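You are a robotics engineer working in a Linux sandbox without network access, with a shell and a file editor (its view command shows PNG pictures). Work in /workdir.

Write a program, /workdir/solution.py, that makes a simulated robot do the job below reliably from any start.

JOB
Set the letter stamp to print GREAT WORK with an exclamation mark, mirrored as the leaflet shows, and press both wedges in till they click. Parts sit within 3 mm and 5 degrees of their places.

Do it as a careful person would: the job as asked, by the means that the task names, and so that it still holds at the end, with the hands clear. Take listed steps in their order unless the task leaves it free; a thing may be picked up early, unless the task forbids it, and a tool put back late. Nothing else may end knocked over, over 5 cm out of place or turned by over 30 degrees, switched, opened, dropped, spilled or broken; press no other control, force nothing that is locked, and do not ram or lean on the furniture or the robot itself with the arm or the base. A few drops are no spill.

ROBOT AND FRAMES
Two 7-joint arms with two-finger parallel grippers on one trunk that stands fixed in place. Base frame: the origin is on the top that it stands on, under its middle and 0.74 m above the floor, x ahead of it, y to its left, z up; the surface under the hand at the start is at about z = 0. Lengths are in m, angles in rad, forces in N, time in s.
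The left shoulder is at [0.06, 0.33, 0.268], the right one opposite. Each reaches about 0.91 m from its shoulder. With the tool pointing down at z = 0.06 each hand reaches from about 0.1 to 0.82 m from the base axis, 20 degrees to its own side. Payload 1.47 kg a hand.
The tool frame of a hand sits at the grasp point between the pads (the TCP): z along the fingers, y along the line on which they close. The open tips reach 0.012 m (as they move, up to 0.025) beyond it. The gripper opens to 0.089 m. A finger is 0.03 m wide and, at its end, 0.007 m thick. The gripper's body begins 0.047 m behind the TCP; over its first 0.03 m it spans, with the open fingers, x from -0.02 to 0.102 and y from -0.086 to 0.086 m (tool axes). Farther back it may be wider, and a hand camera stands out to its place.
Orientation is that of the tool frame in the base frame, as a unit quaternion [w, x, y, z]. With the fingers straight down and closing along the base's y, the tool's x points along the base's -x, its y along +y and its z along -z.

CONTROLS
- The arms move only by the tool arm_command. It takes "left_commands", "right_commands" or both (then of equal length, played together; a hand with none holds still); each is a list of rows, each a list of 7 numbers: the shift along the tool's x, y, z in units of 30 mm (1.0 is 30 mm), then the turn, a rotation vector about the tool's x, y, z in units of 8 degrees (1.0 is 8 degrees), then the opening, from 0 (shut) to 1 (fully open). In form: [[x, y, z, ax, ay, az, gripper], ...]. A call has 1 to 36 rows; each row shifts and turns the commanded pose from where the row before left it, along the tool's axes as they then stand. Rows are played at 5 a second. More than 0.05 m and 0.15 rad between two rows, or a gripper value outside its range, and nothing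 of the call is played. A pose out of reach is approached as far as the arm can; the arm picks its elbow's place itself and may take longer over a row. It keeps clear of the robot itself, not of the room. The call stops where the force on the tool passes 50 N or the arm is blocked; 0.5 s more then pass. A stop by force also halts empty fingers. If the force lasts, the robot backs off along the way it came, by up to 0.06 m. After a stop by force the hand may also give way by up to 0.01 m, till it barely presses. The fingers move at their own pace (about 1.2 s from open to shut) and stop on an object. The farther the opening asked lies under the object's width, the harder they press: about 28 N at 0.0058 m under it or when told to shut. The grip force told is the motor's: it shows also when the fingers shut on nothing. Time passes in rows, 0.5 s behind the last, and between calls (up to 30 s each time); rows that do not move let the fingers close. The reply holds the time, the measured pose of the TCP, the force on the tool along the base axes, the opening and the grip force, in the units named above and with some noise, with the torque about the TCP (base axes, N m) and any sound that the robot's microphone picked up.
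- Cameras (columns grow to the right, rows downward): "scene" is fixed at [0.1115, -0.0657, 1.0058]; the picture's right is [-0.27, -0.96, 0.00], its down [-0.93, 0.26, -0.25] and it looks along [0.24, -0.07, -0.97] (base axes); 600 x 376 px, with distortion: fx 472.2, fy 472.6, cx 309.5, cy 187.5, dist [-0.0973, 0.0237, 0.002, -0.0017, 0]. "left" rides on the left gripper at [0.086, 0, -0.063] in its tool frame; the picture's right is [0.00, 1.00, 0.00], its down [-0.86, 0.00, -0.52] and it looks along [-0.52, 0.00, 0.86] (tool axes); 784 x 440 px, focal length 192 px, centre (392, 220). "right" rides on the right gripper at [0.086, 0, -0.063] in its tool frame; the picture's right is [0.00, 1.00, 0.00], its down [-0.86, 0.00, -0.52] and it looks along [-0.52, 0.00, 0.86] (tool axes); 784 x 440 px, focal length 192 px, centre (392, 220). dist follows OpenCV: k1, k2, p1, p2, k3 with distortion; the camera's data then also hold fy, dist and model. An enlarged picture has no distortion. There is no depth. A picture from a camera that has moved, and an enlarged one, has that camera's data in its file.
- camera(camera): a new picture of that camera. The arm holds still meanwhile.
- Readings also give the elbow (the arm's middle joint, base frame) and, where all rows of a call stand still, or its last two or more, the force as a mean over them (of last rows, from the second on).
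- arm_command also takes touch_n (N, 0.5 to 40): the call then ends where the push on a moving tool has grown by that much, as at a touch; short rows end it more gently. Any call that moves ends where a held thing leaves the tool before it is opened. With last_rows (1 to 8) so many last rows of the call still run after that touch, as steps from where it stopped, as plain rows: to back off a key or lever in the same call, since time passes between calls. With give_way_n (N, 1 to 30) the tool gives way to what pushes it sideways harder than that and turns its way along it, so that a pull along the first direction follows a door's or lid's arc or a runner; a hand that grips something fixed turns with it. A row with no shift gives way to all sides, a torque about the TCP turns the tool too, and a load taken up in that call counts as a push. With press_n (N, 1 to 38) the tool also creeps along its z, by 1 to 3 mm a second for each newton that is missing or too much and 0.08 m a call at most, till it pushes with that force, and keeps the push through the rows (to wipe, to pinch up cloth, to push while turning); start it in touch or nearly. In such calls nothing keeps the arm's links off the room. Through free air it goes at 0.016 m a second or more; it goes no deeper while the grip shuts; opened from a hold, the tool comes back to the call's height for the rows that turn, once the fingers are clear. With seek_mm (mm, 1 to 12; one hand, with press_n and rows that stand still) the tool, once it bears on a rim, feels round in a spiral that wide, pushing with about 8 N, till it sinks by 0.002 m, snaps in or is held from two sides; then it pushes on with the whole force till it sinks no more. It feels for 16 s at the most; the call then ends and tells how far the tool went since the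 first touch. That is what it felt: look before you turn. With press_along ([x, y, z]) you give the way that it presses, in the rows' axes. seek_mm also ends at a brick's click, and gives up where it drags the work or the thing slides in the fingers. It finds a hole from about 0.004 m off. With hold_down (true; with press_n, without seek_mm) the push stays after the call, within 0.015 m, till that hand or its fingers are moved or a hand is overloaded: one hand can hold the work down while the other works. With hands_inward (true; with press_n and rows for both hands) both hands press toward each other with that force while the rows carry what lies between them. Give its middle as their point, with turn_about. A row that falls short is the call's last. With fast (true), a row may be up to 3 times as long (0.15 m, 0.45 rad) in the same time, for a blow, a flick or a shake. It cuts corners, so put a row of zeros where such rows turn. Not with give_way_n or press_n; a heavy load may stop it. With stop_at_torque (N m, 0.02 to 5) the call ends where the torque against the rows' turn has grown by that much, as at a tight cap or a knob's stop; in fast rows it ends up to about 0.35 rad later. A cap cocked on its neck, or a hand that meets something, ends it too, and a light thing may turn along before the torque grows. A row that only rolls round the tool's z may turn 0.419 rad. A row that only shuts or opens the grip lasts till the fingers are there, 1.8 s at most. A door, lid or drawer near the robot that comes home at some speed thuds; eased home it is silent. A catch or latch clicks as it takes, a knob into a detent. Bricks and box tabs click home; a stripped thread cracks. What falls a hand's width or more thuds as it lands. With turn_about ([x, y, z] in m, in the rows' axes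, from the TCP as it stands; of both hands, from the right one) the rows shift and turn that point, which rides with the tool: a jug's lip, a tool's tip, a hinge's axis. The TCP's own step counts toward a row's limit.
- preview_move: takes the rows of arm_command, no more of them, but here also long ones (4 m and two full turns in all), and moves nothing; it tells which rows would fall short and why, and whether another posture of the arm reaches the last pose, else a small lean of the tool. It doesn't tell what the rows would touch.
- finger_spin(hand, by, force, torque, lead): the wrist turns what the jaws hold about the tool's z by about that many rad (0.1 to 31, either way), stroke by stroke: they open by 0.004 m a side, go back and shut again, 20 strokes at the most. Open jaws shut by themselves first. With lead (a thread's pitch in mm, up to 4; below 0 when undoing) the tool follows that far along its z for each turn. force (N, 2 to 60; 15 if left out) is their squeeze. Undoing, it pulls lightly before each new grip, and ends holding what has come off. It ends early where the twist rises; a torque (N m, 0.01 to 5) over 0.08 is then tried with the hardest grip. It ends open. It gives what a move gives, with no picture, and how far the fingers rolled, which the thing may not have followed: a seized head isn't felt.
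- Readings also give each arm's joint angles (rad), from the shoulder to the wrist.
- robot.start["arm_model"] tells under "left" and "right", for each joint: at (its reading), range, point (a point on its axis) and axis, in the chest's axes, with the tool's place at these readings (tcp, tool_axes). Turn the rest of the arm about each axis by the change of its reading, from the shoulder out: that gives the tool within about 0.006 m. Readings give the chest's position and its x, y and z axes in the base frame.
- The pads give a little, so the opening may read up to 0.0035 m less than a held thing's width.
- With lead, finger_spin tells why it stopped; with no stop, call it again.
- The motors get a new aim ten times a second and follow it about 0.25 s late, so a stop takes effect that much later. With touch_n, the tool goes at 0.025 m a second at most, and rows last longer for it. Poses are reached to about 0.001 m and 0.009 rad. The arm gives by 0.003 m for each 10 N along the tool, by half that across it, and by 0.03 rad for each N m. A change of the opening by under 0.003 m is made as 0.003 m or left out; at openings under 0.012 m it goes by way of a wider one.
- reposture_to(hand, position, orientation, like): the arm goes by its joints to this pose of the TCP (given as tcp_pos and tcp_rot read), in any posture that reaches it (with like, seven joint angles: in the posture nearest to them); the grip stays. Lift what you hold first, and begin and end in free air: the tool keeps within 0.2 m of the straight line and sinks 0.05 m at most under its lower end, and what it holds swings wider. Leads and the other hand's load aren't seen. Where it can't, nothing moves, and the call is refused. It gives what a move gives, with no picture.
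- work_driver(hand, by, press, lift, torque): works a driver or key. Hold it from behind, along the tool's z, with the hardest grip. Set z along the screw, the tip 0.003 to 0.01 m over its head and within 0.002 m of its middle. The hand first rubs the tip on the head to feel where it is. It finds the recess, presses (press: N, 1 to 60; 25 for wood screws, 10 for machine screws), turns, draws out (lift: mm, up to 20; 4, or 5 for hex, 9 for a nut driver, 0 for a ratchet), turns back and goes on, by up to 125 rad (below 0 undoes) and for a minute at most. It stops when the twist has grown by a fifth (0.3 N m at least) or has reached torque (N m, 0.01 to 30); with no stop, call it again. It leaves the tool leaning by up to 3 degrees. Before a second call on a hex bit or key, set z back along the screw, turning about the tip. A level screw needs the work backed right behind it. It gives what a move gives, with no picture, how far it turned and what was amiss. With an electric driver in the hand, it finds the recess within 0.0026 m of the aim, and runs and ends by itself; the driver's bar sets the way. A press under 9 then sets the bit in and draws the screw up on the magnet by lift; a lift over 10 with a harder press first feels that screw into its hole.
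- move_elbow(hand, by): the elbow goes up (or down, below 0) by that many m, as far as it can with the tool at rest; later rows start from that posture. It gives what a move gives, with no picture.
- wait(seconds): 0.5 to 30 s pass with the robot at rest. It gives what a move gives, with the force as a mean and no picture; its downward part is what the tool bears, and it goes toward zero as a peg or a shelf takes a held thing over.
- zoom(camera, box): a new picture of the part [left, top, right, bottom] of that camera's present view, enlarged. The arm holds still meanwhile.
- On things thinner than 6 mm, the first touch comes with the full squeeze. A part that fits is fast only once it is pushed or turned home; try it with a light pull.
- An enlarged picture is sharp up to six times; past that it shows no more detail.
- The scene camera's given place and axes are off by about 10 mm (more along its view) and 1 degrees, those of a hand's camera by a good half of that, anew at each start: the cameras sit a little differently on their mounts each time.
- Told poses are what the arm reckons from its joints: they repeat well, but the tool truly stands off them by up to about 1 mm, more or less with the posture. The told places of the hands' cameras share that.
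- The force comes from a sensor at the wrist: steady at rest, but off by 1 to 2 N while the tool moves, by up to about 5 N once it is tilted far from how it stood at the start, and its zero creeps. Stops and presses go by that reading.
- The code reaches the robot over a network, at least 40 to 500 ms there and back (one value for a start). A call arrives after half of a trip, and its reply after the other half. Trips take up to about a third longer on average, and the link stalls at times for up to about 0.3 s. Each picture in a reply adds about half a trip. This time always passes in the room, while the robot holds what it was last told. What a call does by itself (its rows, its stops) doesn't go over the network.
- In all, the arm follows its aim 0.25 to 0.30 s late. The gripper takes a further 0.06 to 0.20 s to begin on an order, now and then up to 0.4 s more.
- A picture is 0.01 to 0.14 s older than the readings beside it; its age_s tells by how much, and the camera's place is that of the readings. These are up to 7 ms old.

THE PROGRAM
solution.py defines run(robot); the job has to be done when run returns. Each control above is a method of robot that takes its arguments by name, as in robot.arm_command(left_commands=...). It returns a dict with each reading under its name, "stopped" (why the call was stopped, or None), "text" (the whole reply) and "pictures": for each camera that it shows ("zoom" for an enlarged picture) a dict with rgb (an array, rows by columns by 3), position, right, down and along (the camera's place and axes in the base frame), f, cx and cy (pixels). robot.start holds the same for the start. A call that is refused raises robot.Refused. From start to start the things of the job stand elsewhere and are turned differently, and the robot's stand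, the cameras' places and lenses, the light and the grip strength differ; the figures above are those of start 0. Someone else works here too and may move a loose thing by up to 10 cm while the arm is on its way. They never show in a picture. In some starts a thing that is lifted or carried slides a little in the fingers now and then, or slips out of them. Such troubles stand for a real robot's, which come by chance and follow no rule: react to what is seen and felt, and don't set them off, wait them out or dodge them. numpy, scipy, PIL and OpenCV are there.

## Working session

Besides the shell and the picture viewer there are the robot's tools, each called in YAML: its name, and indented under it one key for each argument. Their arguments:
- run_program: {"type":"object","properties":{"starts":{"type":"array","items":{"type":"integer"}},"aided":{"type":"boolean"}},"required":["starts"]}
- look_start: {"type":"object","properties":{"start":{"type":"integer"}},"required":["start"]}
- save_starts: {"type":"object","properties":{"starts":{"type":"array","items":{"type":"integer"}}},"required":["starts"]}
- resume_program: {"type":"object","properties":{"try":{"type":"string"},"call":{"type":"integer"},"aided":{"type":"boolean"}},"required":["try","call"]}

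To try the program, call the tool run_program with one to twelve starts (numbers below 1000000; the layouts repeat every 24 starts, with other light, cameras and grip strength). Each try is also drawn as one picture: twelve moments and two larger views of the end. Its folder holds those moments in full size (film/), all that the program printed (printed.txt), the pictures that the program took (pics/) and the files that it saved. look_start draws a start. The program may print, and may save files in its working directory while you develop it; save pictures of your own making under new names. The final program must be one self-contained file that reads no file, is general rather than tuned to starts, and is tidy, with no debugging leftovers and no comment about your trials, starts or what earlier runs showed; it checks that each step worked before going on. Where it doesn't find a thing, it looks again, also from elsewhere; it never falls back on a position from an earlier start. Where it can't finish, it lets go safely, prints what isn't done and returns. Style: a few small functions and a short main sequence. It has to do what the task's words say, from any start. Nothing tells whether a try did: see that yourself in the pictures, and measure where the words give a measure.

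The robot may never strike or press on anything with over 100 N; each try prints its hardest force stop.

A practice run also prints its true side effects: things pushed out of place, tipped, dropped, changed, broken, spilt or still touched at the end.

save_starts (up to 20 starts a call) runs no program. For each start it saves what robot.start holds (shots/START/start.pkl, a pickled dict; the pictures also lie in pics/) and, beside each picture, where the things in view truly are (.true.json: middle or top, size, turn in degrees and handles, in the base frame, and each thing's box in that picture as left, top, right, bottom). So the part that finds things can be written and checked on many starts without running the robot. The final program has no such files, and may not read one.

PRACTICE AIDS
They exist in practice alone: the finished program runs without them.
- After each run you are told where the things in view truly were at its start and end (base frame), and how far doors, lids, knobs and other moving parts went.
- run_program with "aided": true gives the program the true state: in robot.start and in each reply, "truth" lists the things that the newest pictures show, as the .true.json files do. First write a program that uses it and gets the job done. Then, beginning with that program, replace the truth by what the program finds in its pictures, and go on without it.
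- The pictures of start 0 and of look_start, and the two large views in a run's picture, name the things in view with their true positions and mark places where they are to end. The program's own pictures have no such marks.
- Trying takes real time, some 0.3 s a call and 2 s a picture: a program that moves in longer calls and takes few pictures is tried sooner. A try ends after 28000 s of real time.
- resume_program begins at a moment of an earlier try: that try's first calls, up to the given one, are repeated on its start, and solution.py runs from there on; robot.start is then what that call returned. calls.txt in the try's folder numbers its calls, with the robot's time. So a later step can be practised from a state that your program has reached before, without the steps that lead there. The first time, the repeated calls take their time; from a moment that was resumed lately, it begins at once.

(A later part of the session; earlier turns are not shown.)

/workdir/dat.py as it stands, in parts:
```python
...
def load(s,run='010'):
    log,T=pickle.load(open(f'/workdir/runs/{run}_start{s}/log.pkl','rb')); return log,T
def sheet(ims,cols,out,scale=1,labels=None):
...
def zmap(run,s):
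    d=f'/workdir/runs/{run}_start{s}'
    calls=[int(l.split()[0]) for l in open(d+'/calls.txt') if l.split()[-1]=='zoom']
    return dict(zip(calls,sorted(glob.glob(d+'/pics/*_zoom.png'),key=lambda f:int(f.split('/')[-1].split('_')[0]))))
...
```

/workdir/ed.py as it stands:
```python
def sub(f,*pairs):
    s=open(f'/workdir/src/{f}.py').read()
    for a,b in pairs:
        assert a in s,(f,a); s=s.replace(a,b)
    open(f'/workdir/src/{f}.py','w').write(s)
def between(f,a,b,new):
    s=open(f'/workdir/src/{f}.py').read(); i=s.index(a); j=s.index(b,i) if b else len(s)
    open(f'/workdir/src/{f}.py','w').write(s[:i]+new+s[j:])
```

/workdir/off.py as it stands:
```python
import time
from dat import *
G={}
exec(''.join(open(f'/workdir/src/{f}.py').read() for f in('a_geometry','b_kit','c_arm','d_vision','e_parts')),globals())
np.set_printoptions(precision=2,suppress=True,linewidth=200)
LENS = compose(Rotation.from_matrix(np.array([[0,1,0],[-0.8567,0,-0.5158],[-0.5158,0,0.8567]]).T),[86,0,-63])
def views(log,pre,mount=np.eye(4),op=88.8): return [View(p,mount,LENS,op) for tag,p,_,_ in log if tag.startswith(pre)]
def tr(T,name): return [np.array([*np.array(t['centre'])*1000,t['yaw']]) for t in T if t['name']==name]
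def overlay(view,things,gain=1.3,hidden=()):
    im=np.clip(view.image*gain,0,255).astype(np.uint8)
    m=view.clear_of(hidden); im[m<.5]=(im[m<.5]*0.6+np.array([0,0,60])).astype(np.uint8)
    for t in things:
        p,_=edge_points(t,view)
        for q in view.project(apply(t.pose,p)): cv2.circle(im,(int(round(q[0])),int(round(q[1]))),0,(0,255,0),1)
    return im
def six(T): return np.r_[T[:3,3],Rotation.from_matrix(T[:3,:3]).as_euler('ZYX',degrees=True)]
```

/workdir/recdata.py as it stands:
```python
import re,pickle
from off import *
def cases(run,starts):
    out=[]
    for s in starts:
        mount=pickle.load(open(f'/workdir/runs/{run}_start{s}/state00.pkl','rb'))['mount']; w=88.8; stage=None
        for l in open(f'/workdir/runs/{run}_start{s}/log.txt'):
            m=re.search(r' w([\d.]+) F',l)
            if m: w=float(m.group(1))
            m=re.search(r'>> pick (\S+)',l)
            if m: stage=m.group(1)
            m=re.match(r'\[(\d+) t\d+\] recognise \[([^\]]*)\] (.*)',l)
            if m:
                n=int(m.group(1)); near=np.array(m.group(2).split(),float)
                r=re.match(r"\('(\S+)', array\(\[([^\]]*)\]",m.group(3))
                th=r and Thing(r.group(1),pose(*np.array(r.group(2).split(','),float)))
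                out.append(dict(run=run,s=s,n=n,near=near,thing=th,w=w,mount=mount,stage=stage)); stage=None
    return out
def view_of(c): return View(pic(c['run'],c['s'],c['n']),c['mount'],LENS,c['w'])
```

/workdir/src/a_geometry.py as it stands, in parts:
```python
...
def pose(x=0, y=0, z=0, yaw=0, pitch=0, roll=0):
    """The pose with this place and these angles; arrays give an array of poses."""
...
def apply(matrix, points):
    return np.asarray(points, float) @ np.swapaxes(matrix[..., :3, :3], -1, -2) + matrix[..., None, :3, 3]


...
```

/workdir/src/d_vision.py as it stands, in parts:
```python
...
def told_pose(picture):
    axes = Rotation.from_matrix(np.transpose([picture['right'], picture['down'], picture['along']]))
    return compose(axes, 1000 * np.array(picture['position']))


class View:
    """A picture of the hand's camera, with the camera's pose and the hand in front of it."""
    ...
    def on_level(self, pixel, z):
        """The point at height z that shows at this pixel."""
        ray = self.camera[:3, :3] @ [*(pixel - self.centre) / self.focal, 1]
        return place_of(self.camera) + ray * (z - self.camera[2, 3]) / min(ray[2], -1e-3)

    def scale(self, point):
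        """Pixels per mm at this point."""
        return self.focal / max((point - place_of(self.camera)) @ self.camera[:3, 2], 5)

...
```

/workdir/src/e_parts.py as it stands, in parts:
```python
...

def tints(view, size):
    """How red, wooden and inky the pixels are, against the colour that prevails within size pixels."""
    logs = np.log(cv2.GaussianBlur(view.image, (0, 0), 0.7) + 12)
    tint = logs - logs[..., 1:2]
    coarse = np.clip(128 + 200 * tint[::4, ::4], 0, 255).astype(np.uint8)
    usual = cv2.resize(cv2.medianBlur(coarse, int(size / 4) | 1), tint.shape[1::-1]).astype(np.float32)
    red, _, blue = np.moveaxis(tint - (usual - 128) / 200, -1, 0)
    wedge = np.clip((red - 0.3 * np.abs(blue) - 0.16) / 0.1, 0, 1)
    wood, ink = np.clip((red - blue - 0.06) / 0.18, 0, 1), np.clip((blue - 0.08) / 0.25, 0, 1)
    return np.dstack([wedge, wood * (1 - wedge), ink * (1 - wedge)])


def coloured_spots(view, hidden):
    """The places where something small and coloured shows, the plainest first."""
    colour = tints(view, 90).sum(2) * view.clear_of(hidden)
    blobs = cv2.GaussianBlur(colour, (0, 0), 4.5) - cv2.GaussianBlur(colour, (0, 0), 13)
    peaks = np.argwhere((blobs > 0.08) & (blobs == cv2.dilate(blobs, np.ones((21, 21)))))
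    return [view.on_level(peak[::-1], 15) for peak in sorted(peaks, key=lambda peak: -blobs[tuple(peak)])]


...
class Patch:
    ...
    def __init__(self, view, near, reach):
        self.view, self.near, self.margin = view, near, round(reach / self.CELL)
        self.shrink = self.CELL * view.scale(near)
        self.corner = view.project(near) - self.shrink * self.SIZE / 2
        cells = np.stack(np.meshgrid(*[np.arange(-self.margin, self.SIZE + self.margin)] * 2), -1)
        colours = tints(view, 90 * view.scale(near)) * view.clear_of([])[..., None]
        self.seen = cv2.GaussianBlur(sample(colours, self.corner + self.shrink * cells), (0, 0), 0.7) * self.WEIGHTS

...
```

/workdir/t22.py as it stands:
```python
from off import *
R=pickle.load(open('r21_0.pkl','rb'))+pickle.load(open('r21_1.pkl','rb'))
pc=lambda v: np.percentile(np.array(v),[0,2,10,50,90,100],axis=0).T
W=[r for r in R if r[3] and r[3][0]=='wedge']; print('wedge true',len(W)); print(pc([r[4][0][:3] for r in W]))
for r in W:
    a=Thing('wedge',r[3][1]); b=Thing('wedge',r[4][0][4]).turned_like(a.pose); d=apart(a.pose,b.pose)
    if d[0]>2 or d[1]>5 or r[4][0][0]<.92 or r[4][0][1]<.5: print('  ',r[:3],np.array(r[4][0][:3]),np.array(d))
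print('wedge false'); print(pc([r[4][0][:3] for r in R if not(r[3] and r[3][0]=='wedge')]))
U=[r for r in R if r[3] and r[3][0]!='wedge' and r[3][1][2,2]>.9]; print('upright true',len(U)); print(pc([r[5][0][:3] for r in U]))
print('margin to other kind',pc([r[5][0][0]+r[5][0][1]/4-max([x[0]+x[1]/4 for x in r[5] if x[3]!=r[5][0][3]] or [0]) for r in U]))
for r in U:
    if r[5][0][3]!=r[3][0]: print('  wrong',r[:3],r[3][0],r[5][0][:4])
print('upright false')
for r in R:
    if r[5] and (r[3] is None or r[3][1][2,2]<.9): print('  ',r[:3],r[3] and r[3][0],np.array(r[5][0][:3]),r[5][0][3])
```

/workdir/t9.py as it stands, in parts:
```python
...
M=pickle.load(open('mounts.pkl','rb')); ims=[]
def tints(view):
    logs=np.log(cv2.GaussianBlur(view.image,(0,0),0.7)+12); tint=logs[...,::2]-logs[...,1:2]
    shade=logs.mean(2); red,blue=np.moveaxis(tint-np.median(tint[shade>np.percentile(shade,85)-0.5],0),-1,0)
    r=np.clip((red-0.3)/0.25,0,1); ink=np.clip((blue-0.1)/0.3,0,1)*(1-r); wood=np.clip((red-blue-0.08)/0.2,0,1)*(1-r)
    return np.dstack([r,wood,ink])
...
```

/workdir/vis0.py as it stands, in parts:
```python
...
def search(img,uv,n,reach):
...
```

View /workdir/v/m1.png

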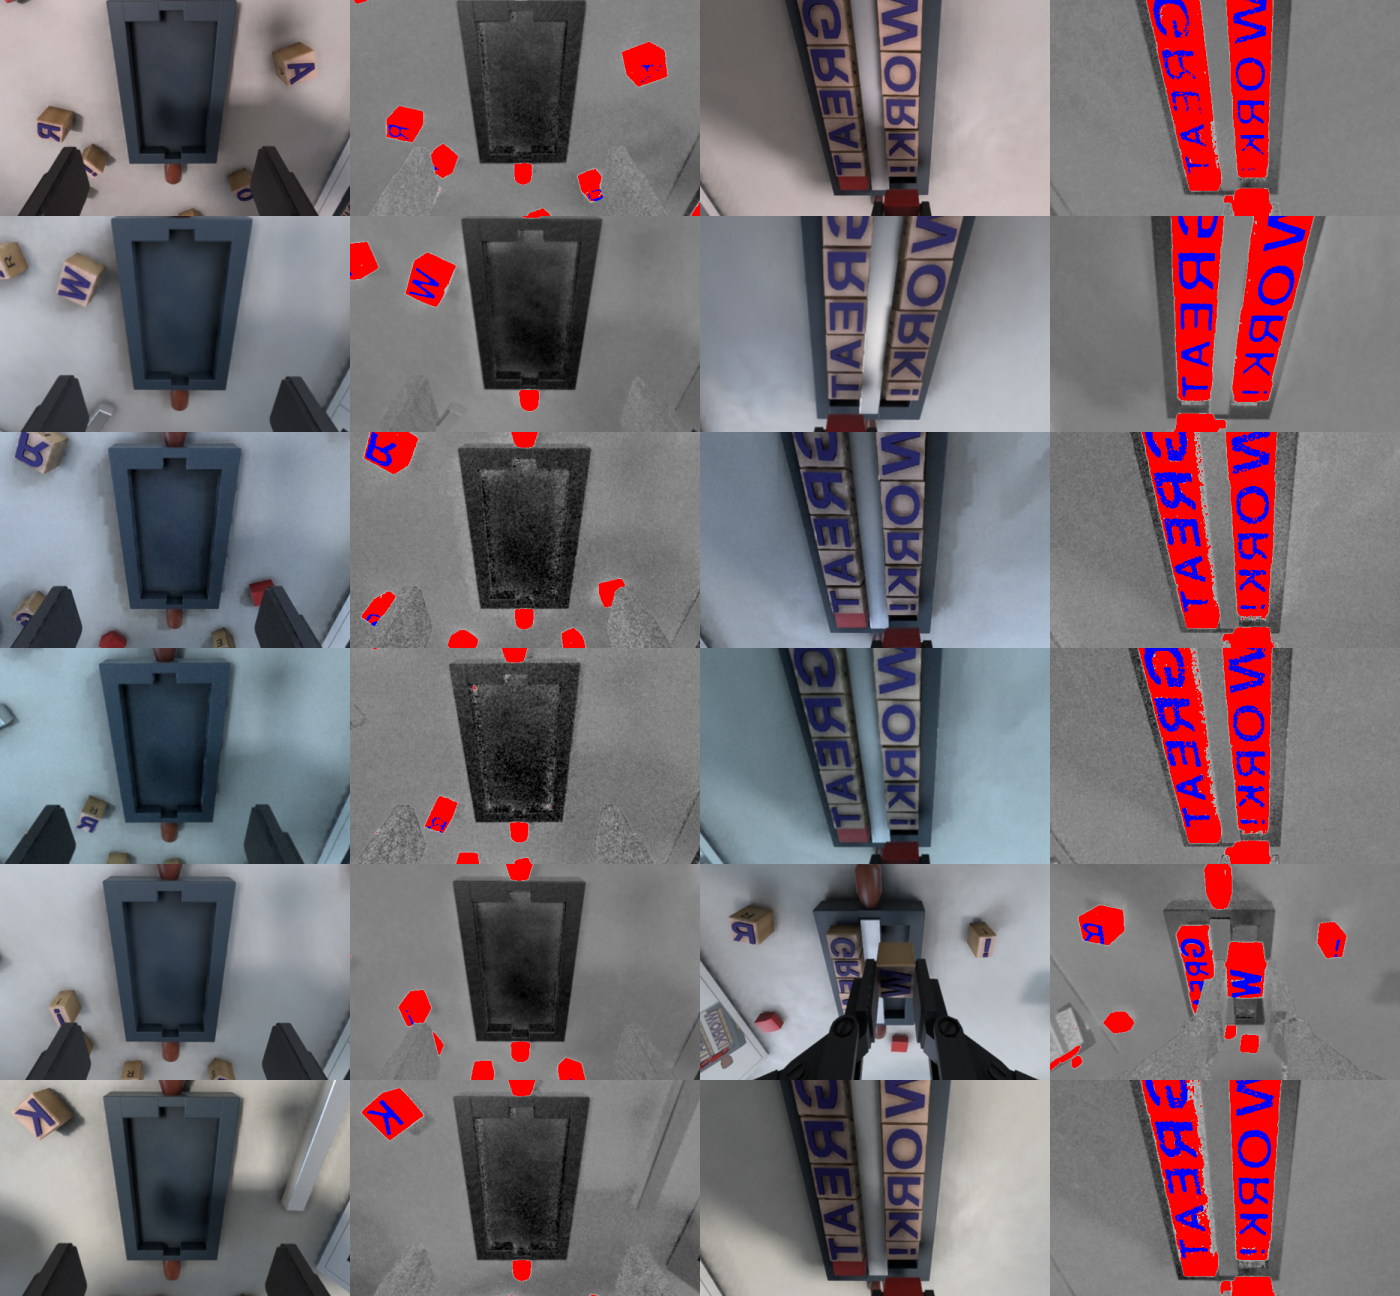

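```bash
cd /workdir && cp src/e_parts.py /tmp/e_old.py && python3 - <<'E'
from ed import *
between('e_parts','def tints','    wedge = np','''def hues(view):
    """How much redder and how much bluer than the table the pixels are."""
    logs = np.log(cv2.GaussianBlur(view.image, (0, 0), 0.7) + 12)
    tint, green = logs - logs[..., 1:2], logs[..., 1]
    return np.moveaxis(tint - np.median(tint[green > np.percentile(green, 40)], 0), -1, 0)[::2]


def tints(view):
    """How red, wooden and inky the pixels are."""
    red, blue = hues(view)
''')
sub('e_parts',("tints(view, 90)","tints(view)"),("tints(view, 90 * view.scale(near))","tints(view)"),("(red - blue - 0.06) / 0.18","(red - blue - 0.08) / 0.16"),("(blue - 0.08) / 0.25","(blue + red - 0.12) / 0.25"))
E
export OMP_NUM_THREADS=1; (python3 t21.py 0 & python3 t21.py 1; wait); python3 t22.py | head -16;  python3 t22.py | tail -n +16 | awk '{gsub(/[\[\]]/,""); if ($(NF-3)+$(NF-2)/2>0.9) print}'
```

```text
wedge true 60
[[0.95 0.96 0.98 0.99 1.   1.  ]
 [0.56 0.59 0.64 0.73 0.8  0.88]
 [0.94 0.96 0.98 0.99 0.99 1.  ]]
   (2, 39, None) [0.99 0.7  0.99] [ 0.17 89.94]
wedge false
[[0.   0.   0.   0.   0.   0.96]
 [0.   0.03 0.07 0.18 0.3  0.72]
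 [0.   0.   0.   0.   0.   0.96]]
upright true 230
[[0.88 0.94 0.96 0.98 0.98 0.99]
 [0.56 0.6  0.67 0.77 0.85 0.9 ]
 [0.8  0.89 0.94 0.97 0.98 0.98]]
margin to other kind [0.04 0.06 0.08 0.17 0.27 0.37]
upright false
   (3, 39, None) None [0.61 0.2  0.61] !
   (8, 279, None) R 0.71 0.43 0.7  T
   (8, 279, None) None 0.71 0.43 0.7  T
   (8, 291, None) R 0.68 0.54 0.7  T
   (11, 70, 'G') None 0.92 0.18 0.35 !
```

```bash
cd /workdir && cat > t24.py <<'E'
from recdata import *
ims=[];lab=[]
for s in (2,3,4,5,6,8,9,10,11):
    L=open(f'runs/012_start{s}/log.txt').read()
    m=re.search(r"\[(\d+) t\d+\] recognise .*'O', array.*TRUE letter o block \[([^\]]*)\] yaw (\S+)",L)
    p=np.array(m.group(2).split(),float); yaw=float(m.group(3)); mount=pickle.load(open(f'runs/012_start{s}/state00.pkl','rb'))['mount']
    best={}
    for n in sorted(zmap('012',s))[:60]:
        f=zmap('012',s)[n]; d=json.load(open(f[:-3]+'json')); cam=told_pose(d)@mount
        loc=apply(inv(cam),[p])[0]; px=np.array([d['cx'],d['cy']])+d['f']*loc[:2]/loc[2]
        e=apply(inv(pose(*p,yaw)),[cam[:3,3]])[0]; e/=np.linalg.norm(e)
        if loc[2]>0 and 40<px[0]<740 and 40<px[1]<400 and n<230:
            sc=abs(e[1])*d['f']/loc[2]; k=e[1]>0
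            if sc>best.get(k,(0,))[0]: best[k]=(sc,n,px,d['f']/loc[2])
    for k,(sc,n,px,z) in best.items():
        if sc>.7: ims.append((k,cv2.resize(cv2.getRectSubPix(np.ascontiguousarray(pic('012',s,n)['rgb']),(int(50*z),)*2,tuple(px)),(170,170),interpolation=cv2.INTER_CUBIC),f"{s} {'+y' if k else '-y'}"))
ims.sort(key=lambda t:t[0]); sheet([t[1] for t in ims],8,'m1.png',1,[t[2] for t in ims])
# table edges
for s,n,pxs in ((7,200,[(745,200),(740,400)]),(6,36,[(395,50),(380,400),(500,105),(700,105)])):
    st=pickle.load(open(f'runs/012_start{s}/state00.pkl','rb')); v=View(pic('012',s,n),st['mount'],LENS,30)
    print(s,st['frame'][:2,3],[v.on_level(np.array(q),0)[:2] for q in pxs])
E
python3 t24.py
```

```text
7 [285.58 -59.67] [array([ 413.8 , -431.16]), array([ 344.41, -431.33])]
6 [ 334.89 -209.55] [array([ 513.4 , -582.96]), array([ 394.43, -585.06]), array([ 495.18, -620.32]), array([ 495.58, -689.39])]
```

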